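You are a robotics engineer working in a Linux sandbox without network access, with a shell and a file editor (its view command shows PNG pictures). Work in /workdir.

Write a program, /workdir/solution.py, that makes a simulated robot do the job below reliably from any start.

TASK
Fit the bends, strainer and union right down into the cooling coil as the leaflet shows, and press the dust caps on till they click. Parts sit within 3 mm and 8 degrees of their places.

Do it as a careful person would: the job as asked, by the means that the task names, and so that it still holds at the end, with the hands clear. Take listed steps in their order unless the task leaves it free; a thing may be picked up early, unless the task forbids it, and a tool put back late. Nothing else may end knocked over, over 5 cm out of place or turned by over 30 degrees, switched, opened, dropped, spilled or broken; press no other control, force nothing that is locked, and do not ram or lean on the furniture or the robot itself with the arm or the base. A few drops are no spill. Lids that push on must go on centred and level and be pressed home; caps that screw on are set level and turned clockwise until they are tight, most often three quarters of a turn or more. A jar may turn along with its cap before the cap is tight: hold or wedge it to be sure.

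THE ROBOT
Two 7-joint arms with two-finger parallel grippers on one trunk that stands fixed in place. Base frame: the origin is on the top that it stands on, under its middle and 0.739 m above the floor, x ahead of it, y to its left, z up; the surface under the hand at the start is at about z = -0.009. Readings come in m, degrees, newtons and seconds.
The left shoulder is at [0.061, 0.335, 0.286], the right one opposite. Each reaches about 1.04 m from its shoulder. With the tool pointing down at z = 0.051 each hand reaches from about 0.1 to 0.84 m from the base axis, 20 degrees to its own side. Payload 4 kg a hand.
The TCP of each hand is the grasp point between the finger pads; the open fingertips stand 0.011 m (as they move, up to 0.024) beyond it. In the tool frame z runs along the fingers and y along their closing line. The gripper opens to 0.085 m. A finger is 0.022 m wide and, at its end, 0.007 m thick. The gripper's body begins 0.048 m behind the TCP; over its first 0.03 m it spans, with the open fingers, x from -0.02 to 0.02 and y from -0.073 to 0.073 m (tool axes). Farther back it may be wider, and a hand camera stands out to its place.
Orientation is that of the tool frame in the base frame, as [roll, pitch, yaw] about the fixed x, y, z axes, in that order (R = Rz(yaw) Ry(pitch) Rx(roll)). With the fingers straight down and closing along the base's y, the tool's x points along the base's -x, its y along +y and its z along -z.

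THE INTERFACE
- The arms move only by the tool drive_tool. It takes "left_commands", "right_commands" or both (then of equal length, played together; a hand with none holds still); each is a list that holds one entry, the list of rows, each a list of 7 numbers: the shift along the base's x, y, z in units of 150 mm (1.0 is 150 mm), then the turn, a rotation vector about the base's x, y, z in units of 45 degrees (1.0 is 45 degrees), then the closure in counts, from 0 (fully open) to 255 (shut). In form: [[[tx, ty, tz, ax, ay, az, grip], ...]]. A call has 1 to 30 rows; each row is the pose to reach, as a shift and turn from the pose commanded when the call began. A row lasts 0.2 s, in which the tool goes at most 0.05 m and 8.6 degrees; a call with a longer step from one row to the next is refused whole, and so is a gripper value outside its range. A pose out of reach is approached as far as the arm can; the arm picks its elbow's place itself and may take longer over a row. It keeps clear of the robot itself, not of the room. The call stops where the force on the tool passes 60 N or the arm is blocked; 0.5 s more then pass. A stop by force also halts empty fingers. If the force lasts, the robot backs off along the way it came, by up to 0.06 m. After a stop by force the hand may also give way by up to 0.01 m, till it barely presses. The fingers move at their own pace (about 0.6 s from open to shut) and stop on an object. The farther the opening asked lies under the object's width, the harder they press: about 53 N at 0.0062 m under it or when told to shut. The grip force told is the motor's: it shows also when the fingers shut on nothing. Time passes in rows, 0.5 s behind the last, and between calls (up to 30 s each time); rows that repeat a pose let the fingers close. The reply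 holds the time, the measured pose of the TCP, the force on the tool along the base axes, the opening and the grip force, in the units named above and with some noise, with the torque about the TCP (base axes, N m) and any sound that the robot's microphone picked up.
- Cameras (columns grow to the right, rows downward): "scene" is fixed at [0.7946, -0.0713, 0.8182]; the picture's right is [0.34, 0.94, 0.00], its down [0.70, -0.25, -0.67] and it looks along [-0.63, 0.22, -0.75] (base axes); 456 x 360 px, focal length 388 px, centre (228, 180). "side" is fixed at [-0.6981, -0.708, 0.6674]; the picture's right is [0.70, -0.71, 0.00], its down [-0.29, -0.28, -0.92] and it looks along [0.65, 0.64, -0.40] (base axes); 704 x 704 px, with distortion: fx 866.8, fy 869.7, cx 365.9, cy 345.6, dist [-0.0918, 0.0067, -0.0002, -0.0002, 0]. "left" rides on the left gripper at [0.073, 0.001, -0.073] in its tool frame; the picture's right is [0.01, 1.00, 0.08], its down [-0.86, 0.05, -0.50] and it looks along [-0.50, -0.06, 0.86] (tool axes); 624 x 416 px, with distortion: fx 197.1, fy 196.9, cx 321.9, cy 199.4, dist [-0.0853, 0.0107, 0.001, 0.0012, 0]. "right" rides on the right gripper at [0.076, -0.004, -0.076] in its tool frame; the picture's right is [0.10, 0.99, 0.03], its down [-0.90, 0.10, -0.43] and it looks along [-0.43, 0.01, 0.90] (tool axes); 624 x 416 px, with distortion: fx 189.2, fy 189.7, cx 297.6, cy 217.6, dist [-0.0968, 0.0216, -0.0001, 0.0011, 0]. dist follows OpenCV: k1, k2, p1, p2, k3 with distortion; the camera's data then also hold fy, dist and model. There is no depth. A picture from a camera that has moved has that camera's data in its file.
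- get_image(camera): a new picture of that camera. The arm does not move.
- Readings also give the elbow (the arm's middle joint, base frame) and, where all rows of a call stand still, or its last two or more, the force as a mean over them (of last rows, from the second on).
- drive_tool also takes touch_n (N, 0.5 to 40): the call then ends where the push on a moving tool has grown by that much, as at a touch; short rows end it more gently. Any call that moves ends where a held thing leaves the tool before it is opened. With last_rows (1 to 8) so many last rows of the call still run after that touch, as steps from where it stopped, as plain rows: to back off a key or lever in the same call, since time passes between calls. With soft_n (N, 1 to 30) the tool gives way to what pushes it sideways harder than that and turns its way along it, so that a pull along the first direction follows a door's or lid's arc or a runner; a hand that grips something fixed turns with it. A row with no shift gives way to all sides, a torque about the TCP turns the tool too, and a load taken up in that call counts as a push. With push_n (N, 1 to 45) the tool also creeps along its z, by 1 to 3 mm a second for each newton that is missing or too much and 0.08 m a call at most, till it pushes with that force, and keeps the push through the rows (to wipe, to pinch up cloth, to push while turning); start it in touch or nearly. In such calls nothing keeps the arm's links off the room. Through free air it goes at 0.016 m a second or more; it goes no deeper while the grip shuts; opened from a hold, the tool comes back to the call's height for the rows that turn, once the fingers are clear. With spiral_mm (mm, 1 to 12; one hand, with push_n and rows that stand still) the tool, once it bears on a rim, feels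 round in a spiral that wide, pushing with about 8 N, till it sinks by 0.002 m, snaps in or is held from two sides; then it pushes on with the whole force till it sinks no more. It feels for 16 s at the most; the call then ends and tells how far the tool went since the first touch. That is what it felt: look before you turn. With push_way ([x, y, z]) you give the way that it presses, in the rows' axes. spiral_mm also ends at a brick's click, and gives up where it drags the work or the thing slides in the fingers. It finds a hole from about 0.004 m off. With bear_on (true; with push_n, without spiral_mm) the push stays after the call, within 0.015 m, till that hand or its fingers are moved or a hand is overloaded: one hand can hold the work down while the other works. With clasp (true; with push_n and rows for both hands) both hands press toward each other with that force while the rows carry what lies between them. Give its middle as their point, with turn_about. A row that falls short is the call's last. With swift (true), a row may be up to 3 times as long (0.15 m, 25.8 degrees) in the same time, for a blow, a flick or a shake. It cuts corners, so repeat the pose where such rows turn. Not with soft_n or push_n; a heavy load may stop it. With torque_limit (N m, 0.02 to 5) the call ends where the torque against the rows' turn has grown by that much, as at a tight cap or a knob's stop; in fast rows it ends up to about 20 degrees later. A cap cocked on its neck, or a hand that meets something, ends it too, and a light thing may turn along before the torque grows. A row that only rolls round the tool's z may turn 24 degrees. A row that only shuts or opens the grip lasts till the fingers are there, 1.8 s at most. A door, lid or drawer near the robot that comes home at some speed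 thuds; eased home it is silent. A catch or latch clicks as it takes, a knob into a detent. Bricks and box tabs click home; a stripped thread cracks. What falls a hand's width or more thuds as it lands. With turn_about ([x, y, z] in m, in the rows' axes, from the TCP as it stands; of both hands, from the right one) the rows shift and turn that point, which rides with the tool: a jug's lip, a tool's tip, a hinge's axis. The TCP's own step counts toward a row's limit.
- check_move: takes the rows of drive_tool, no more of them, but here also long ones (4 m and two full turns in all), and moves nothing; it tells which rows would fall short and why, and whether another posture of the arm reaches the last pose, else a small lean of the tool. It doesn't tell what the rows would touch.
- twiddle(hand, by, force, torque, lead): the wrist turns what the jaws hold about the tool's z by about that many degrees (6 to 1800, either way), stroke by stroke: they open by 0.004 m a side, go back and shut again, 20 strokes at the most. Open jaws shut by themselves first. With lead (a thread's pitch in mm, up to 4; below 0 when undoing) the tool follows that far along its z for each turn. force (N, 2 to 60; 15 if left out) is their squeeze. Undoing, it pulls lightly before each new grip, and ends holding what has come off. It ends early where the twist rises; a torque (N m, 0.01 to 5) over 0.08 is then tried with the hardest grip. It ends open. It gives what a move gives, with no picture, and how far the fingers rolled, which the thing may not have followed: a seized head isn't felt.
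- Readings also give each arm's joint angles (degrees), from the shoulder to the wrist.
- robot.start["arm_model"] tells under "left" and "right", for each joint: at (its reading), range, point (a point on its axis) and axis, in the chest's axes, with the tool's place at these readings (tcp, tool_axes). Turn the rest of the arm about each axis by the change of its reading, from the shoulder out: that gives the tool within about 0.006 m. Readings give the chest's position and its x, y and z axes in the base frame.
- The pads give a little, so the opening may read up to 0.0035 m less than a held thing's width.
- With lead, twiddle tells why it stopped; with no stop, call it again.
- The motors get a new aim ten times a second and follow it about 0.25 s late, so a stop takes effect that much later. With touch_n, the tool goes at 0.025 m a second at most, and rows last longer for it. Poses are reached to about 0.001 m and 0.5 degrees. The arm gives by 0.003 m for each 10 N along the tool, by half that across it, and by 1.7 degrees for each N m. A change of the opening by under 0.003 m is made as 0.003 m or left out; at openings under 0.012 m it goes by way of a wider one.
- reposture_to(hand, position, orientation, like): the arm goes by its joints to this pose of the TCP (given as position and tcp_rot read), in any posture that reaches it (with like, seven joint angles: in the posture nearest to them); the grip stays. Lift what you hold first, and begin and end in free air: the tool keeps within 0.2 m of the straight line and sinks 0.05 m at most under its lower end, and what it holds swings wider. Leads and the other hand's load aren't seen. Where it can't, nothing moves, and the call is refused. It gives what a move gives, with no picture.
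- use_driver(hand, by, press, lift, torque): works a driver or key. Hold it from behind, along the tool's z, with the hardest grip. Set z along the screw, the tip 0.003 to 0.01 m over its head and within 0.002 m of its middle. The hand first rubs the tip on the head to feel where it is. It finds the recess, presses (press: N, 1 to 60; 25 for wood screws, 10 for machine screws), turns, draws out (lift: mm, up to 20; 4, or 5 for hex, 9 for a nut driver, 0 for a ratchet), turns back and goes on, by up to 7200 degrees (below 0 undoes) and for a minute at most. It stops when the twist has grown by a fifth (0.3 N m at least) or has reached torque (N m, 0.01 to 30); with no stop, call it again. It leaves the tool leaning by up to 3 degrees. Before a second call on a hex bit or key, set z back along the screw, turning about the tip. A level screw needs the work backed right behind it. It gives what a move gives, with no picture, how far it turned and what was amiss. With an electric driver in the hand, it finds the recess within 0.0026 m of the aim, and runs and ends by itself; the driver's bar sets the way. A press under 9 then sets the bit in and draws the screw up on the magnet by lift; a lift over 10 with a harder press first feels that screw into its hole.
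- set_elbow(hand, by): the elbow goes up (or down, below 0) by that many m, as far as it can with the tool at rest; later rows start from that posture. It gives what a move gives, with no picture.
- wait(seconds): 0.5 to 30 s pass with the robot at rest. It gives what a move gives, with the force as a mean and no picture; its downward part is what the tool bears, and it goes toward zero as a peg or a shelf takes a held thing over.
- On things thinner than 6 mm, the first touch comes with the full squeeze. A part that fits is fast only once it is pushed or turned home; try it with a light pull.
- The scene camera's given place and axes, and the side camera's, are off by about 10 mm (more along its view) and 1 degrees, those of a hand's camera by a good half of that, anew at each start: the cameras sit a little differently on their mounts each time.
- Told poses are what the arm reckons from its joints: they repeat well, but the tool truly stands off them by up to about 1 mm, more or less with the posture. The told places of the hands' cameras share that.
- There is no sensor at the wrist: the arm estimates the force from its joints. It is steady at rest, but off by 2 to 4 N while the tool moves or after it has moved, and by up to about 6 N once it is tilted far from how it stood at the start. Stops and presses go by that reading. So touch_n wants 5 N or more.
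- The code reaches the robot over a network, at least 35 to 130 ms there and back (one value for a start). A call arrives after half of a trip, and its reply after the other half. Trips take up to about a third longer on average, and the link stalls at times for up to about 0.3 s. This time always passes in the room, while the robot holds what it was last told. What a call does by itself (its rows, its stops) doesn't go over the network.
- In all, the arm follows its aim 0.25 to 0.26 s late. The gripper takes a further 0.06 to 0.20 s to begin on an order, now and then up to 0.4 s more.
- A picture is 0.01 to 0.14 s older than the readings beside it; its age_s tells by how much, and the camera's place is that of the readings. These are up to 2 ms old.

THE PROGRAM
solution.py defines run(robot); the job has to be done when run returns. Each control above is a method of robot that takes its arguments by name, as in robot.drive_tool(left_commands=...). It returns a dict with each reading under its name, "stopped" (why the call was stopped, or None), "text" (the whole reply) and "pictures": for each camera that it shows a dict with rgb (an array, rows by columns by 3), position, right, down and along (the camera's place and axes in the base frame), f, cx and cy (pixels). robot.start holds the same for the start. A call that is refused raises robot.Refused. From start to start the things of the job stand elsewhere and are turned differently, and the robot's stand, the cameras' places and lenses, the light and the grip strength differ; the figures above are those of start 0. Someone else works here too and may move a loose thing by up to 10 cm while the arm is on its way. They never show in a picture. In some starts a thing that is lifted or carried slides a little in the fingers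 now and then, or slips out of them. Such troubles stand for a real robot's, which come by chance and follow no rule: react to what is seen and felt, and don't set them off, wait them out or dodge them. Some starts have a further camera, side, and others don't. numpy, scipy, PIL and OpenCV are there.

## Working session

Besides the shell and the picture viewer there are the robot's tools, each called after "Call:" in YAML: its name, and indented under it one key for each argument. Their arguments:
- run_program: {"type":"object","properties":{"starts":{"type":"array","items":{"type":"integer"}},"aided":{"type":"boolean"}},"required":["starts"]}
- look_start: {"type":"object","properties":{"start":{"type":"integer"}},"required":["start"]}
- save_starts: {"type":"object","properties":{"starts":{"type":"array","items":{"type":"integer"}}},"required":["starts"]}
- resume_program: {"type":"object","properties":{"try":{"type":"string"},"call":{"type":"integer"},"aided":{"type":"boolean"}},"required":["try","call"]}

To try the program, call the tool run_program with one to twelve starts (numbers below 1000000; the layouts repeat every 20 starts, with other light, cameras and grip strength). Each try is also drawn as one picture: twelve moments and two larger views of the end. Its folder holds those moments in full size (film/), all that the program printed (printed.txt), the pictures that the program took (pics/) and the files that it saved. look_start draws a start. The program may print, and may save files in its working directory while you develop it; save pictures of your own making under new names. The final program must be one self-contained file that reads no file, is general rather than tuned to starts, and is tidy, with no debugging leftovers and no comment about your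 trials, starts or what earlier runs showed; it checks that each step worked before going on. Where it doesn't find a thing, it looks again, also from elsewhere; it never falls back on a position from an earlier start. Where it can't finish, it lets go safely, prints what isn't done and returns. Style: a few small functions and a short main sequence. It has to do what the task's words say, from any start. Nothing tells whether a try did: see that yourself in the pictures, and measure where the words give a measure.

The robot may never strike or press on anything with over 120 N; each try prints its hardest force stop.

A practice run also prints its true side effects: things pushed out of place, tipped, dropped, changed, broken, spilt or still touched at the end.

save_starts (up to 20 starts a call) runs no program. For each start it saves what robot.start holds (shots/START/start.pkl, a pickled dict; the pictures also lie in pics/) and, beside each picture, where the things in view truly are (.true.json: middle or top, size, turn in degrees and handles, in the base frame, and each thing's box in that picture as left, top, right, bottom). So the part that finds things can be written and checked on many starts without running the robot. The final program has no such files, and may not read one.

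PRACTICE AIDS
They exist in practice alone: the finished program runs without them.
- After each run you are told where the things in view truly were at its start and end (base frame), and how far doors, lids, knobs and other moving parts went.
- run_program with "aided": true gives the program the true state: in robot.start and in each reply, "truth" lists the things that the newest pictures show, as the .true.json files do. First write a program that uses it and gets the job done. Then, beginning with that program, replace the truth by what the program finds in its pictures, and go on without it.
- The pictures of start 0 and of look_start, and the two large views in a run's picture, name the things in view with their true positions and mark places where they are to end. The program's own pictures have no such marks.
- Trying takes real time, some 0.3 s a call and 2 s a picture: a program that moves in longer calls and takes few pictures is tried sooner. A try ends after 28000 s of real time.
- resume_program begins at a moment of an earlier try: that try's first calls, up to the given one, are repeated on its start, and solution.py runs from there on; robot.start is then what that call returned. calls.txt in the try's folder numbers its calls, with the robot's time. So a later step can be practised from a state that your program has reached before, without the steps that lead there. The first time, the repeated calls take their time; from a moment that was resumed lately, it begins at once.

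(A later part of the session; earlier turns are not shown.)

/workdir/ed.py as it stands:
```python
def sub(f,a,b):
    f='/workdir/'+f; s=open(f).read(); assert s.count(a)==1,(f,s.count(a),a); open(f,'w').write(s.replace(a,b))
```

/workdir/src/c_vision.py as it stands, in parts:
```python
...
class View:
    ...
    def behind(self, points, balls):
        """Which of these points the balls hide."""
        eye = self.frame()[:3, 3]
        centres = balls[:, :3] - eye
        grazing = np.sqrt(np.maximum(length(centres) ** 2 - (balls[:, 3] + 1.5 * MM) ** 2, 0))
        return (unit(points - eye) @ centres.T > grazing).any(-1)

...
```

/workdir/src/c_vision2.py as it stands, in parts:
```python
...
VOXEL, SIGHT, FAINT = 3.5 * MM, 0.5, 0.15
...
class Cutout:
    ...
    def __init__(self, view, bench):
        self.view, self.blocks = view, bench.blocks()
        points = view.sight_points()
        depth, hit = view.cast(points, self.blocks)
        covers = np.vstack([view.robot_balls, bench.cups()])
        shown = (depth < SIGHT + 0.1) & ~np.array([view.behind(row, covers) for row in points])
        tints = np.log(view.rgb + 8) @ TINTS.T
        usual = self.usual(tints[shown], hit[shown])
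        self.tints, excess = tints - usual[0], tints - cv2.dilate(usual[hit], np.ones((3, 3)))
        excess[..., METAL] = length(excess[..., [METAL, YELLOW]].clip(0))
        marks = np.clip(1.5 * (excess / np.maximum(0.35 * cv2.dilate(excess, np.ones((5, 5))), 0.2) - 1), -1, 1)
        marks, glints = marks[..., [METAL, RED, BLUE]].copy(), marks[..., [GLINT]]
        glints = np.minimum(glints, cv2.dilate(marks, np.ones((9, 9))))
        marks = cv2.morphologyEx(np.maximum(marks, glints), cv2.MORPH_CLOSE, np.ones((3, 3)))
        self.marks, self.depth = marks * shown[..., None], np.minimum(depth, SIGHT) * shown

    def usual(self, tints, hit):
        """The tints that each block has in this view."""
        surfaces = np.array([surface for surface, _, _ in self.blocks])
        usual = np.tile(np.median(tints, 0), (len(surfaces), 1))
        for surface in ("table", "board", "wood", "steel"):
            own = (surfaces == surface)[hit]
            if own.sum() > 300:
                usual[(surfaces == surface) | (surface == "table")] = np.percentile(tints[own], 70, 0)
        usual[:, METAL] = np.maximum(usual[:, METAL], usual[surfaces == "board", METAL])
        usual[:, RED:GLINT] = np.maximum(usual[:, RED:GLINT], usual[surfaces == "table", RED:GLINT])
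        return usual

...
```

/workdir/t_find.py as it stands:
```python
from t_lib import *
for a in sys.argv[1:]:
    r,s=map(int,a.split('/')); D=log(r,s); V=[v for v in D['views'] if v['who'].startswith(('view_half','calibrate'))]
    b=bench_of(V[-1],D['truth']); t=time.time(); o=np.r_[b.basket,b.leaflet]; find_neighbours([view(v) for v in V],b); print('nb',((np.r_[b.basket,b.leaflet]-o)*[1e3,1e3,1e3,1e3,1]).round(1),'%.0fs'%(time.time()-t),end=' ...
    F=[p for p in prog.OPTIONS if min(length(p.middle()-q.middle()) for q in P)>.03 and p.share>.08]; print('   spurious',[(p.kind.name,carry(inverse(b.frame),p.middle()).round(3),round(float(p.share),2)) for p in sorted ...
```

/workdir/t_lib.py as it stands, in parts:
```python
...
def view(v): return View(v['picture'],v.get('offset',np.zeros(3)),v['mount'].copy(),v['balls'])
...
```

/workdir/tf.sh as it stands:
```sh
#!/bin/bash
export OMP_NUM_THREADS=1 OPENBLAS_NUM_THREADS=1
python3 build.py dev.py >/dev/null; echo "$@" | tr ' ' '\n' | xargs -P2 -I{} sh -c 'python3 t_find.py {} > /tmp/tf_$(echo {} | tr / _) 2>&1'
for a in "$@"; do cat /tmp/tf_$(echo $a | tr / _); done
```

```bash
cd /workdir && python3 - <<'E'
from ed import sub
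sub('src/c_vision2.py','''        shown = (depth < SIGHT + 0.1) & ~np.array([view.behind(row, covers) for row in points])
''','''        self.surfaces = np.array([surface for surface, _, _ in self.blocks])
        shown = (depth < SIGHT + 0.1) & (self.surfaces != "other")[hit]
        shown &= ~np.array([view.behind(row, covers) for row in points])
''')
sub('src/c_vision2.py','''        surfaces = np.array([surface for surface, _, _ in self.blocks])
        usual''','''        surfaces = self.surfaces
        usual''')
E
./tf.sh 8/2 9/1 9/5 8/8 9/19 9/17
```

```text
nb [ 1.9 -1.7 -2.  -2.2 -1.1] 2s 8/2 22s
   bend [ 1.1 -0.7 -0.2] yaw 0 tilt 0/0 0.30 []
   bend [ 1.4  0.1 -0.2] yaw -1 tilt 0/0 0.32 []
   n 11 mean [ 0.23  0.17 -0.1   0.16  0.49] sd [1.05 0.58 0.14 0.89 0.16]
   spurious [('union', array([-0.036,  0.003,  0.037]), 0.24), ('union', array([-0.036, -0.001,  0.037]), 0.21), ('union', array([-0.035,  0.009,  0.036]), 0.18)]
nb [ 2.3 -3.1 -3.6 -0.2  0.2] 2s 9/1 24s
   n 11 mean [-0.4   0.08 -0.52 -0.31  0.69] sd [0.54 0.38 0.16 0.79 0.1 ]
   spurious [('union', array([-0.037,  0.001,  0.037]), 0.36), ('union', array([-0.037, -0.   ,  0.037]), 0.35), ('union', array([-0.037, -0.011,  0.037]), 0.3)]
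nb [ 1.3 -2.7 -3.9 -3.5 -0. ] 2s 9/5 24s
   n 11 mean [ 0.51 -0.55  0.35  0.51  0.56] sd [1.35 0.71 0.34 0.64 0.14]
   spurious [('union', array([-0.037,  0.003,  0.037]), 0.3), ('union', array([-0.037,  0.004,  0.037]), 0.28), ('union', array([-0.037,  0.01 ,  0.037]), 0.24)]
nb [ 0.5 -2.6 -4.  -0.3 -0.5] 2s 8/8 23s
   union [-1.3 -0.7 -1. ] yaw 0 tilt 0/0 0.68 [(0.89, 'strainer')]
   n 11 mean [-0.43 -0.34 -0.94  0.1   0.67] sd [0.74 0.58 0.4  0.5  0.14]
   spurious [('union', array([-0.036,  0.003,  0.036]), 0.27), ('union', array([-0.036, -0.004,  0.037]), 0.22), ('strainer', array([-0.037,  0.001,  0.035]), 0.18)]
nb [-1.2 -0.2 -4.1 -1.7 -0.5] 2s 9/19 25s
   bend [-0.8  0.8  0.7] yaw -2 tilt 30/22 0.43 [(0.4, 'strainer'), (0.38, 'bend')]
   n 11 mean [-0.36  0.1  -0.28 -0.02  0.59] sd [0.53 0.73 0.38 0.86 0.11]
   spurious [('union', array([-0.038,  0.002,  0.038]), 0.25), ('union', array([-0.04 ,  0.002,  0.037]), 0.2), ('strainer', array([-0.037,  0.   ,  0.036]), 0.15)]
nb [ 1.6 -2.9 -2.9  0.5  0.4] 2s 9/17 23s
   n 11 mean [-0.55  0.44 -0.62  0.08  0.68] sd [0.62 0.55 0.26 0.45 0.12]
   spurious [('union', array([-0.04 ,  0.002,  0.037]), 0.13), ('union', array([-0.041, -0.01 ,  0.036]), 0.09), ('strainer', array([-0.04 , -0.002,  0.035]), 0.09)]
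```

```bash
cd /workdir && ls && wc -l src/*.py && cat build.py && cat dev.py && cat src/a_base.py src/b_model.py
```

```text
all.txt
build.py
c.sh
cal.pkl
cal2.pkl
dev.py
dev_truth.py
ed.py
exp_collect.py
exp_phys.py
exp_track.py
lib0.py
lib1.py
pics
prog.py
runs
shots
solution.py
src
src_old1
start0
t2.py
t3.py
t_bl.py
t_cal.py
t_chk.py
t_ev.py
t_find.py
t_hue.py
t_lib.py
t_mark.py
t_off.py
t_ov.py
t_ov2.py
t_plan.py
t_res.py
t_res2.py
t_show.py
t_tilt.py
tf.sh
tools.py
v
   82 src/a_base.py
  250 src/b_model.py
  188 src/c_vision.py
  267 src/c_vision2.py
  151 src/d_plan.py
  148 src/e_arm.py
  291 src/f_job.py
 1377 total
import sys,glob
src=''.join(open(f).read() for f in sorted(glob.glob('/workdir/src/*.py')))
open('/workdir/prog.py','w').write(src+'\ndef note(*a): pass\n')
if not sys.argv[1:]: src=''.join(l for l in src.splitlines(True) if '#DBG' not in l)
for extra in sys.argv[1:]: src+='\n\n'+open('/workdir/'+extra).read()
open('/workdir/solution.py','w').write(src)
print(len(src.splitlines()),'lines')
# ======== dev logging
import builtins, pickle, sys, time, copy, traceback
np.set_printoptions(precision=4, suppress=True, linewidth=220)
_F = open('out.txt', 'w'); _LOG = []; _T = {'truth': None, 'time': 0}
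def note(*a): builtins.print(*a, file=_F, flush=True)
def print(*a): builtins.print(*a); note('!!', *a)
def _who():
    f = sys._getframe(2); n = []
    while f and f.f_code.co_name != 'run':
        if f.f_code.co_name[0] not in '<_': n.append(f.f_code.co_name)
        f = f.f_back
    return '.'.join(n[::-1])
_read = Arm.read
def _read2(s, reply):
    _read(s, reply); _T['time'] = reply['time']; _T['n'] = _T.get('n', -2) + 1
    extra = [l for l in reply.get('text', '').split('\n') if not l.startswith(('time', 'left', 'right', 'chest', 'head'))]
    note('  #%d %.1f' % (_T['n'], reply['time']), s.name[0], _who(), (s.tool[:3, 3] * 1000).round(1), 'f', s.force, 'w', s.width, 'q', s.joints.round().astype(int), extra or '')
Arm.read = _read2
def _bench_state():
    f = sys._getframe(1)
    while f:
        b = f.f_locals.get('bench')
        if isinstance(b, Bench):
            return dict(frame=b.frame.copy(), scale=b.scale, basket=b.basket, leaflet=b.leaflet, done=[STEPS.index(s) for s in b.done], loose=[(p.kind.name, p.frame.copy()) for p in b.loose])
        f = f.f_back
_look = Arm.look
def _look2(s):
    v = _look(s); _T['n'] += 1
    _LOG.append(dict(picture=v.picture, view=v, mount=s.mount, balls=v.robot_balls, tool=s.tool.copy(), width=s.width, hand=s.name, who=_who(), truth=_T['truth'], time=_T['time'],
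                     bench=_bench_state(), load=s.load and (s.load.kind.name, s.load.frame.copy())))
    note('  #%d picture %d' % (_T['n'], len(_LOG) - 1), _who())
    return v
Arm.look = _look2
_plan_step = plan_step
def plan_step(arms, bench, step):
    t = time.time(); p = _plan_step(arms, bench, step)
    note('PLAN', step.name, p.arm.name, 'final' if p.seats else 'staging', 'cost %.1f lean %.0f %.0f' % (p.cost, lean(p.part.frame @ p.hold), lean(p.goal @ p.hold)), p.part.middle(), 'tilt', round(angle(p.part.frame[:3, 2], Z)), 'w', round(p.width, 4), '%.1fs' % (time.time() - t))
    return p
_find_parts = find_parts
def find_parts(cutouts, bench):
    P = _find_parts(cutouts, bench)
    note('FOUND', len(P), 'of', len(bench.to_do()), 'in', len(cutouts), '; '.join('%s %s t%d %.2f' % (p.kind.name, (p.middle() * 1000).round().astype(int), round(angle(p.frame[:3, 2], Z)), p.share) for p in P))
    return P
_Setback = Setback
class Setback(_Setback):
    def __init__(s, *a): super().__init__(*a); note('SETBACK', *a, _who())
class _Robot:
    def __init__(s, r): s._r = r
    def __getattr__(s, n): return getattr(s._r, n)
    def get_image(s, **k):
        o = s._r.get_image(**k); _T['truth'] = o.get('truth'); return o
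_run = run
def run(robot):
    _T['start'] = robot.start.get('truth'); _T['robot'] = robot; t = time.time()
    try: _run(_Robot(robot))
    except BaseException: note(traceback.format_exc()); builtins.print(traceback.format_exc()[-400:])
    finally:
        note('END real %.0f s' % (time.time() - t))
        for v in _LOG: v['offset'] = v.pop('view').told[:3, 3] - v['picture']['position']
        pickle.dump(dict(views=_LOG, truth=_T['start']), open('log.pkl', 'wb'))
"""Pipe up the cooling coil as its leaflet shows: seven bends, union, strainer, two dust caps."""
from contextlib import suppress
from copy import copy
from dataclasses import dataclass, field
from itertools import product

import cv2
import numpy as np
from scipy import ndimage
from scipy.optimize import least_squares, milp
from scipy.sparse.csgraph import connected_components
from scipy.spatial import cKDTree
from scipy.spatial.distance import cdist
from scipy.spatial.transform import Rotation

MM = 0.001
X, Y, Z = np.eye(3)


class Setback(Exception):
    """A step did not work out."""


# ---------------------------------------------------------------- poses (4 x 4 matrices)

def rot(axes, degrees):
    return Rotation.from_euler(axes, degrees, degrees=True).as_matrix()


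def turned(vector):
    return Rotation.from_rotvec(vector, degrees=True).as_matrix()


def turn_of(matrix):
    return Rotation.from_matrix(matrix[:3, :3]).as_rotvec(degrees=True)


def pose(place=(0, 0, 0), axes=np.eye(3)):
    out = np.eye(4)
    out[:3, :3], out[:3, 3] = axes, place
    return out


def inverse(frame):
    return pose(-frame[:3, :3].T @ frame[:3, 3], frame[:3, :3].T)


def carry(frame, points):
    return np.asarray(points) @ frame[:3, :3].T + frame[:3, 3]


def shifted(frame, by):
    return pose(frame[:3, 3] + by, frame[:3, :3])


def length(vector):
    return np.linalg.norm(vector, axis=-1)


def unit(vector):
    return vector / (length(vector)[..., None] + 1e-12)


def angle(a, b):
    return np.degrees(np.arccos(np.clip(unit(a) @ unit(b), -1, 1)))


def wrap(degrees):
    return (degrees + 180) % 360 - 180


def grid(*axes):
    return np.stack(np.meshgrid(*axes, indexing="ij"), -1)


def line(start, goal, step=0.04):
    """Poses on the straight way from one pose to another."""
    shift, turn = goal[:3, 3] - start[:3, 3], turn_of(goal @ inverse(start))
    count = int(max(length(shift) / step, length(turn) / 8)) + 1
    return [pose(start[:3, 3] + shift * share, turned(turn * share) @ start[:3, :3])
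            for share in np.arange(1, count + 1) / count]


# ---------------------------------------------------------------- the work
# Sizes are nominal; the true scale is measured. The bench frame lies on the board under the
# coil's middle, x away from the coil's front. A part's frame lies at its lower end.

PITCH, RIM, SOCKET_DEPTH, CAP_DEPTH = 31.75 * MM, 100 * MM, 9.5 * MM, 9.5 * MM
SOCKETS = np.array([[(row - 0.5) * PITCH * np.sqrt(0.75), (3.75 - k - row / 2) * PITCH, RIM]
                    for row in (0, 1) for k in range(8)])
NEAR, FAR = SOCKETS[:8], SOCKETS[8:]
CIRCLE = np.array([rot("z", a) @ X for a in range(0, 360, 15)])
BLOCKS = [("table", (-900, -1200, -60), (900, 1200, -12)),      # surface, two corners (mm)
          ("board", (-112, -337, -12), (172, 337, 0)),
          ("wood", (-115, -340, -12), (175, 340, -0.3)),        # the board's edge
          ("wood", (-80, 180, 0), (110, 325, 14)),              # the bends' rack
          ("wood", (-6, -318, 0), (46, -182, 14)),              # the fittings' holder
          ("steel", (-50, -143, 0), (50, 143, 28)),
          ("steel", (-31, -143, 0), (31, 143, 89)),
          ("other", (-35, -42, 20), (0, 42, 68))]               # the coil's label
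METAL, RED, BLUE, YELLOW, GLINT = range(5)                      # tints: weights of log R, G, B
TINTS = np.float32([(1.6, -1.6, 0), (1, -1.6, 0.6), (-1, 0, 1), (0, 1.2, -1.2), (0, 0, 1.6)])
DOWN = rot("y", 180)


@dataclass
class Grip:
    """Where the pads may take a part: their middle, gap and overlap (mm) and the tool's axes."""
    centre: tuple
    width: float
    overlap: float
    axes: np.ndarray = field(default_factory=lambda: DOWN)
    cost: float = 0


@dataclass(eq=False)
class Kind:
    name: str
    rings: np.ndarray       # its skin, as rings of points along its middle line
    grips: list
    hue: float = 35         # degrees from the metal tint toward the yellow one
    tint: int = METAL
    symmetry: int = 15      # it looks the same after this turn about its z

    @property
    def height(self):
        return self.rings[..., 2].max()

    def twins(self):
        return [pose(axes=rot("z", a)) for a in range(0, 360, self.symmetry)]


def lathed(*profile):
    return np.array([CIRCLE * width / 2 + Z * height for height, width in profile]) * MM


def arched():
    leg = lathed((0, 10), (3, 12.4), (9, 12.7), (14.5, 12.7)) + Y * PITCH / 2
    arch = [(CIRCLE * 6.35 * MM + Y * PITCH / 2) @ rot("x", a).T + Z * 17.5 * MM
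            for a in range(0, 181, 18)]
    return np.concatenate([leg, arch, leg[::-1] * (1, -1, 1)])


BEND = Kind("bend", arched(), symmetry=180, grips=[
    Grip((0, 0, 33.4), 12.7, 9, rot("z", 90) @ DOWN),
    Grip((0, 0, 17), 44.4, 6, cost=6), Grip((0, 0, 19.5), 44.4, 6, cost=8),
    *(Grip((0, 8 * side, 19.9), 39.8, 4.5, rot("zy", (90 * roll, 90)), cost=10)
      for side, roll in product((1, -1), repeat=2))])
STRAINER = Kind("strainer", lathed((0, 10), (3, 12.4), (15, 12.4), (20, 19), (31, 19), (42, 19),
                                   (48, 9.5), (60, 9.5)), [Grip((0, 0, 36), 19, 7)])
UNION = Kind("union", lathed((0, 10), (3, 12.4), (15, 12.4), (23, 12.4), (23.1, 22.5), (30, 22.5),
                             (38, 22.5), (38.1, 16), (47, 16), (51, 10)),
             [Grip((0, 0, 32), 20.5, 6)], 64)
RED_CAP = Kind("red cap", lathed((0, 16.3), (7, 16.3), (14.5, 16.3), (16, 14)),
               [Grip((0, 0, 9), 16.3, 6)], -4, RED)
BLUE_CAP = Kind("blue cap", lathed((0, 22.8), (7, 22.8), (14.5, 22.8), (16, 20.5)),
                [Grip((0, 0, 9), 22.8, 6)], -145, BLUE)


@dataclass(eq=False)
class Step:
    """One part of the leaflet and its seat in the bench frame."""
    name: str
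    kind: Kind
    seat: np.ndarray
    fitting: "Step" = None      # what a cap goes on


def bend_step(name, a, b):
    across = unit(a - b)
    return Step(name, BEND, pose((a + b) / 2 - Z * SOCKET_DEPTH,
                                 np.column_stack([np.cross(across, Z), across, Z])))


def cap_step(cap, fitting):
    return Step(cap.name, cap, shifted(fitting.seat, Z * (fitting.kind.height - CAP_DEPTH)), fitting)


OUTLET = Step("union", UNION, pose(FAR[0] - Z * SOCKET_DEPTH))
INLET = Step("strainer", STRAINER, pose(NEAR[0] - Z * SOCKET_DEPTH))
STEPS = [*(bend_step(f"back bend {k // 2 + 1}", FAR[k], FAR[k + 1]) for k in (1, 3, 5)),
         bend_step("cross bend", NEAR[7], FAR[7]),
         *(bend_step(f"front bend {k // 2 + 1}", NEAR[k], NEAR[k + 1]) for k in (1, 3, 5)),
         OUTLET, INLET, cap_step(RED_CAP, INLET), cap_step(BLUE_CAP, OUTLET)]


@dataclass(eq=False)
class Part:
    kind: Kind
    frame: np.ndarray
    scale: float
    area: float = 0         # how much of it the pictures bear out, in mm2 and as a share
    share: float = 0

    def at(self, frame):
        return Part(self.kind, frame, self.scale)

    def moved(self, shift, turn=np.eye(3)):
        """The part shifted, and turned about its middle."""
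        return self.at(pose(self.middle() + shift, turn) @ shifted(self.frame, -self.middle()))

    def skin(self):
        return carry(self.frame, self.kind.rings * self.scale)

    def middle(self):
        return carry(self.frame, Z * self.kind.height * self.scale / 2)

    def needs_close_look(self):
        return self.kind.tint != METAL or self.share < 0.3 or angle(self.frame[:3, 2], Z) > 1

    def balls(self):
        skin = self.skin()
        return np.c_[skin.mean(1), length(skin[:, 0] - skin.mean(1))]


@dataclass
class Bench:
    """What is known of the work: the board with its coil, the parts and the things around."""
    frame: np.ndarray
    scale: float
    basket: tuple = (0.345, 0.08)       # y and z of its near rim
    leaflet: tuple = (0.18, 0, 0)       # x, y and turn of its lower edge
    loose: list = field(default_factory=list)
    done: list = field(default_factory=list)

    def point(self, nominal):
        return carry(self.frame, np.asarray(nominal) * self.scale)

    def seated(self, step):
        frame = pose(self.point(step.seat[:3, 3]), self.frame[:3, :3] @ step.seat[:3, :3])
        return Part(step.kind, frame, self.scale)

    def fitted(self, but=None):
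        return [self.seated(step) for step in self.done if step is not but]

    def others(self, part):
        return [other for other in self.loose if other is not part] + self.fitted()

    def to_do(self):
        return [step for step in STEPS if step not in self.done]

    def cups(self):
        return np.c_[self.point(SOCKETS - Z * 7 * MM), np.full(len(SOCKETS), 9 * MM * self.scale)]

    def sheet(self, x, y, turn):
        """The frame of the leaflet's face: z runs up the sheet."""
        return self.frame @ pose((x, y, -0.012 * self.scale), rot("yz", (30, turn)))

    def blocks(self):
        """All that stands on the table, as boxes: surface, frame and two corners."""
        wall, rim = self.basket
        work = [(surface, self.frame, np.array(corners) * MM * self.scale)
                for surface, *corners in BLOCKS]
        return work + [
            ("other", self.frame, np.array([(-0.125, wall, -0.02), (0.21, wall + 0.25, rim)])),
            ("other", self.frame, np.array([(-0.11, wall + 0.03, 0), (0.2, wall + 0.24, 0.14)])),
            ("other", self.sheet(*self.leaflet), np.array([(0, -0.21, 0), (0.1, 0.21, 0.305)]))]


def box_gap(frame, corners, points):
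    """Signed distance of points from a box."""
    out = abs(carry(inverse(frame), points) - corners.mean(0)) - (corners[1] - corners[0]) / 2
    return length(np.maximum(out, 0)) + np.minimum(out.max(-1), 0)


# ---------------------------------------------------------------- the robot's shape

SHOULDER, UPPER_ARM, FOREARM, HAND = np.array([0.06, 0.33, 0.2857]), 0.4208, 0.3143, 0.3094
WIDE_OPEN = 0.0852


def posture(side, tool):
    """Elbow-up joint angles for a tool pose (side: 1 left, -1 right); None if out of reach."""
    x, y, z = tool[:3, 3] - HAND * tool[:3, 2] - SHOULDER * (1, side, 1)
    out, heading = np.hypot(x, y), np.degrees(np.arctan2(y, x))
    cosine = (out ** 2 + z ** 2 - UPPER_ARM ** 2 - FOREARM ** 2) / (2 * UPPER_ARM * FOREARM)
    if out < 0.1 or not -0.78 < cosine < 0.975:
        return None
    elbow = np.arccos(cosine)
    lift = np.arctan2(out, z) - np.arctan2(FOREARM * np.sin(elbow), UPPER_ARM + FOREARM * cosine)
    lift, elbow = np.degrees([lift, elbow])
    wrist = rot("yz", (lift + elbow, heading)).T @ tool[:3, :3]
    twist, bend, roll = np.degrees([np.arctan2(wrist[1, 2], wrist[0, 2]),
                                    np.arccos(min(wrist[2, 2], 1)),
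                                    np.arctan2(wrist[2, 1], -wrist[2, 0])])
    roll = wrap(roll - 180)
    if abs(twist) > 150 or not 8 < bend < 112 or abs(roll) > 163 or abs(heading) > 150:
        return None
    return np.array([-side * heading, lift, 0, elbow, side * twist, bend, side * roll])


def skeleton(side, joints):
    """Shoulder, elbow, wrist and tool pose at these joint angles."""
    q = joints * (-side, 1, side, 1, side, 1, side)
    upper = rot("ZY", q[:2])
    fore = upper @ rot("ZY", q[2:4])
    axes = fore @ rot("ZYZ", q[4:] + (0, 0, 180))
    places = np.cumsum([SHOULDER * (1, side, 1), upper[:, 2] * UPPER_ARM, fore[:, 2] * FOREARM,
                        axes[:, 2] * HAND], axis=0)
    return *places[:3], pose(places[3], axes)


def rod(a, b, radius, count=8):
    return np.c_[np.linspace(a, b, count), np.full(count, radius)]


def fingertip(width):
    """How far the fingertips stand beyond the TCP."""
    return -0.0325 + np.sqrt(0.05715 ** 2 - (width / 2 - 0.0049) ** 2)


def hand_balls(width):
    """The hand as balls (x, y, z, radius) in the tool frame."""
    y, z = width / 2 / MM, fingertip(width) / MM
    half = [*((x, y + 3.5, z - back, 3.5) for x in (-7.5, 0, 7.5) for back in (3.5, 10, 17, 24, 31)),
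            *((x, y + out, z, 0) for x in (-11, 11) for out in (0, 7)),
            *((x, *ball) for x in (-6, 6) for ball in [
                (y + 7, z - 22, 6), (y + 9, z - 33, 8), (y + 8, z - 54, 16), (y + 20, z - 52, 15),
                (40 + 0.4 * y, -45, 18), (45 + 0.25 * y, -70, 18), (20, -62, 18)]),
            (60, 25, -150, 27)]
    body = [(-45, 0, -95, 28), *((0, 0, -back, 47) for back in range(118, 320, 38))]
    return np.vstack([half, np.multiply(half, (1, -1, 1, 1)), body]) * MM


def placed(frame, balls):
    return np.c_[carry(frame, balls[:, :3]), balls[:, 3]]


STAND = np.vstack([rod((0, 0, 0.02), (0, 0, 0.08), 0.06, 2), rod((-0.05, 0, 0.11), (0.05, 0, 0.11), 0.045, 3),
                   rod((0, 0, 0.1), (-0.1, 0, 0.6), 0.025, 16),
                   *(rod(SHOULDER * (1, side, 0), SHOULDER * (1, side, 1), 0.052, 12)
                     for side in (1, -1))])
```

```bash
cd /workdir && cat src/c_vision.py
```

```text
# ---------------------------------------------------------------- pictures

def sample(image, pixels, outside=np.nan):
    return ndimage.map_coordinates(image, [pixels[..., 1], pixels[..., 0]], order=1, cval=outside)


class View:
    """A picture of a hand's camera. The mount is that camera's true offset (mm and degrees)."""

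    def __init__(self, picture, offset, mount, robot_balls):
        self.picture, self.mount, self.robot_balls = picture, mount, robot_balls
        self.rgb = cv2.GaussianBlur(picture["rgb"].astype(np.float32), (0, 0), 0.6)
        axes = np.column_stack([picture[key] for key in ("right", "down", "along")])
        self.told = pose(picture["position"] + offset, turned(turn_of(axes)))

    def frame(self, mount=None):
        mount = self.mount if mount is None else mount
        return self.told @ pose(mount[:3] * MM, turned(mount[3:]))

    def lens(self):
        p = self.picture
        return np.array([[p["f"], 0, p["cx"] - 0.5], [0, p.get("fy", p["f"]), p["cy"] - 0.5],
                         [0, 0, 1]]), np.array(p.get("dist", [0] * 5), float)

    def pixels(self, points, mount=None):
        matrix, (k1, k2, p1, p2, k3) = self.lens()
        local = carry(inverse(self.frame(mount)), points)
        x, y = (local[..., k] / np.maximum(local[..., 2], MM) for k in (0, 1))
        r = np.minimum(x * x + y * y, 6)
        gain = 1 + r * (k1 + r * (k2 + r * k3))
        bent = np.stack([x * gain + 2 * p1 * x * y + p2 * (r + 2 * x * x),
                         y * gain + 2 * p2 * x * y + p1 * (r + 2 * y * y)], -1)
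        return bent * matrix.diagonal()[:2] + matrix[:2, 2]

    def pixel_size(self, point):
        local = carry(inverse(self.frame()), point)
        return np.sqrt(abs(local[2]) ** 3 / length(local)) / self.picture["f"]

    def shows(self, point):
        pixel, local = self.pixels(point), carry(inverse(self.frame()), point)
        return (length(local) < SIGHT and angle(local, Z) < 55
                and (0 < pixel).all() and (pixel < self.rgb.shape[1::-1]).all())

    def behind(self, points, balls):
        """Which of these points the balls hide."""
        eye = self.frame()[:3, 3]
        centres = balls[:, :3] - eye
        grazing = np.sqrt(np.maximum(length(centres) ** 2 - (balls[:, 3] + 1.5 * MM) ** 2, 0))
        return (unit(points - eye) @ centres.T > grazing).any(-1)

    def cast(self, points, blocks):
        """How far off the block is that is seen toward each point, and which one it is."""
        eye, hits = self.frame()[:3, 3], []
        rays = unit(points - eye).astype(np.float32)
        for _, frame, corners in blocks:
            ways = np.moveaxis(rays @ frame[:3, :3].astype(np.float32), -1, 0) + 1e-9
            walls = (corners - carry(inverse(frame), eye)).T.tolist()
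            crossings = np.array([(low / way, high / way) for (low, high), way in zip(walls, ways)])
            enter, leave = crossings.min(1).max(0), crossings.max(1).min(0)
            hits.append(np.where((0 < enter) & (enter < leave), enter, np.inf))
        return np.min(hits, 0), np.argmin(hits, 0)

    def sight_points(self):
        """For each pixel a point on its ray."""
        pixels = grid(*(np.arange(n, dtype=float) for n in self.rgb.shape[:2]))[..., ::-1]
        flat = cv2.undistortPointsIter(pixels.reshape(-1, 1, 2), *self.lens(), None, None,
                                       (cv2.TERM_CRITERIA_COUNT, 15, 0)).reshape(pixels.shape)
        return carry(self.frame(), np.dstack([flat, np.ones(flat.shape[:2])]))


# ---------------------------------------------------------------- finding the coil

def spot_coil(view):
    """A first estimate of the bench, from the pattern of the coil's sixteen sockets."""
    cell = 2 * MM
    plane = grid(np.arange(0.08, 0.52, cell), np.arange(-0.4, 0.44, cell), [RIM])[:, :, 0]
    image = np.log(sample(view.rgb[..., 2], view.pixels(plane), 128) + 20)
    image -= cv2.GaussianBlur(image, (0, 0), 6)
    window = grid(np.arange(-40, 41), np.arange(-72, 73)) * cell
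    best, bench = 0.45, None
    for turn, scale in product(range(-20, 21, 2), np.arange(0.84, 1.15, 0.02)):
        pattern = cKDTree((SOCKETS * scale @ rot("z", turn).T)[:, :2])
        gap = pattern.query(window, distance_upper_bound=0.016)[0]
        template = ((gap < 0.016) - 3.2 * (gap < 0.009)).astype(np.float32)
        _, score, _, (j, i) = cv2.minMaxLoc(cv2.matchTemplate(image, template, cv2.TM_CCOEFF_NORMED))
        if score > best:
            best = score
            bench = Bench(pose(plane[i + 40, j + 72] - Z * RIM * scale, rot("z", turn)), scale)
    return bench


def socket_outline(view, bench, socket):
    """Points round an empty socket as the view should show it: in space, as pixels, normals."""
    skin = bench.point(socket + lathed((0, 16), (-11, 13)).reshape(-1, 3))
    pixels = view.pixels(skin)
    hull = cv2.convexHull(pixels.astype(np.float32), returnPoints=False)[:, 0]
    ring = pixels[hull]
    along = unit(np.roll(ring, -1, 0) - ring) + unit(ring - np.roll(ring, 1, 0))
    return skin[hull], ring, unit(along[:, ::-1] * (1, -1))


def edge_shift(image, ring, normals, shift):
    """The shift that lays an outline on the edge of a dark thing; nan where there is none."""
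    for reach in (4, 2):
        steps = np.arange(-reach, reach + 0.1, 0.25)
        inner, outer = (sample(image, (ring + shift)[:, None] + normals[:, None] * (steps + s)[:, None])
                        for s in (-0.75, 0.75))
        rise = np.nan_to_num(outer - inner)
        offsets, clear = steps[rise.argmax(1)], rise.max(1) > 0.12
        if clear.mean() < 0.7 or np.isnan(outer).any():
            return np.full(2, np.nan)
        terms, weights = np.c_[normals, np.ones(len(ring))], clear * 1.0
        for _ in range(4):
            fit = np.linalg.lstsq(terms * weights[:, None], offsets * weights, rcond=None)[0]
            weights = clear / np.hypot(1, (terms @ fit - offsets) / 0.4)
        shift = shift + fit[:2]
    return shift


def find_sockets(view, bench, search, covers):
    """The pixels of the empty sockets' mouths; nan for those that are covered or not seen."""
    image = np.log(view.rgb[..., 2] + 60)
    outlines = {k: socket_outline(view, bench, socket) for k, socket in enumerate(SOCKETS)}
    outlines = {k: outline for k, (skin, *outline) in outlines.items()
                if view.behind(skin, np.vstack([view.robot_balls, *covers])).mean() < 0.15}
    found = np.full((len(SOCKETS), 2), np.nan)
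    if outlines:
        ring, normals = (np.vstack(column)[::3] for column in zip(*outlines.values()))
        shifts = grid(*[np.arange(-search, search + 1, 2.0)] * 2).reshape(-1, 1, 2)
        rise = sample(image, ring + shifts + 2.5 * normals) - sample(image, ring + shifts - 2.5 * normals)
        shift = shifts[np.nansum(np.clip(rise, -0.5, 0.5), 1).argmax(), 0]
        for k, outline in outlines.items():
            found[k] = view.pixels(bench.point(SOCKETS[k])) + edge_shift(image, *outline, shift)
    return found


def fit_coil(views, bench, slack, searches, covers=()):
    """Fit the coil's place and the camera's mount to the sockets seen; tells whether they agree.

    The slack is how far each may be off: the rims' x, y, z (mm), turn, scale (%) and the mount.
    """
    mount, slack = views[0].mount, np.array(slack, float)
    start = np.r_[bench.point(Z * RIM) / MM, turn_of(bench.frame)[2], bench.scale * 100, mount]

    def adopt(change):
        values = start + change * slack
        bench.scale, mount[:] = values[4] / 100, values[5:]
        bench.frame = pose(values[:3] * MM - Z * RIM * bench.scale, rot("z", values[3]))

    def errors(change):
        adopt(change)
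        misses = np.array([view.pixels(bench.point(SOCKETS)) for view in views]) - found
        return np.r_[change / 2, misses[~np.isnan(misses)]]

    change = np.zeros(len(slack))
    for search in searches:
        found = np.array([find_sockets(view, bench, search, covers) for view in views])
        change = least_squares(errors, change, loss="soft_l1", f_scale=0.5).x
        misses = errors(change)[len(slack):]
    agreed = len(misses) >= 2 * len(views) and np.median(abs(misses)) < 1
    adopt(change * agreed)
    return agreed



# ---------------------------------------------------------------- finding what stands around

def brightest_edge(views, inner, outer):
    """Of several outlines, the one whose inner points outshine its outer ones most."""
    total = 0
    for view in views:
        image = np.log(view.rgb.mean(-1) + 8)
        rise = sample(image, view.pixels(inner)) - sample(image, view.pixels(outer))
        total += np.nansum(np.clip(rise, -0.3, 0.3), -1)
    return np.argmax(total)


def find_neighbours(views, bench):
    """Measure the basket's near rim and the leaflet's side edges."""
    rims = grid(np.arange(0.33, 0.41, 1.5 * MM), np.arange(0.07, 0.09, 2 * MM), np.linspace(-0.06, 0.14, 15))
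    rims = rims.reshape(-1, 15, 3)[..., [2, 0, 1]]
    best = brightest_edge(views, carry(bench.frame, rims + Y * MM), carry(bench.frame, rims - Y * 3 * MM))
    bench.basket = tuple(rims[best, 0, 1:])
    places = list(product(np.arange(0.16, 0.23, 3 * MM), np.arange(-0.13, 0.13, 3 * MM), range(-6, 7)))
    sheets = [bench.sheet(*place) for place in places]
    sides = (grid([0], (-y, y), np.linspace(0.02, 0.16, 6)).reshape(-1, 3) for y in (0.207, 0.213))
    bench.leaflet = places[brightest_edge(views, *([carry(sheet, side) for sheet in sheets] for side in sides))]
```

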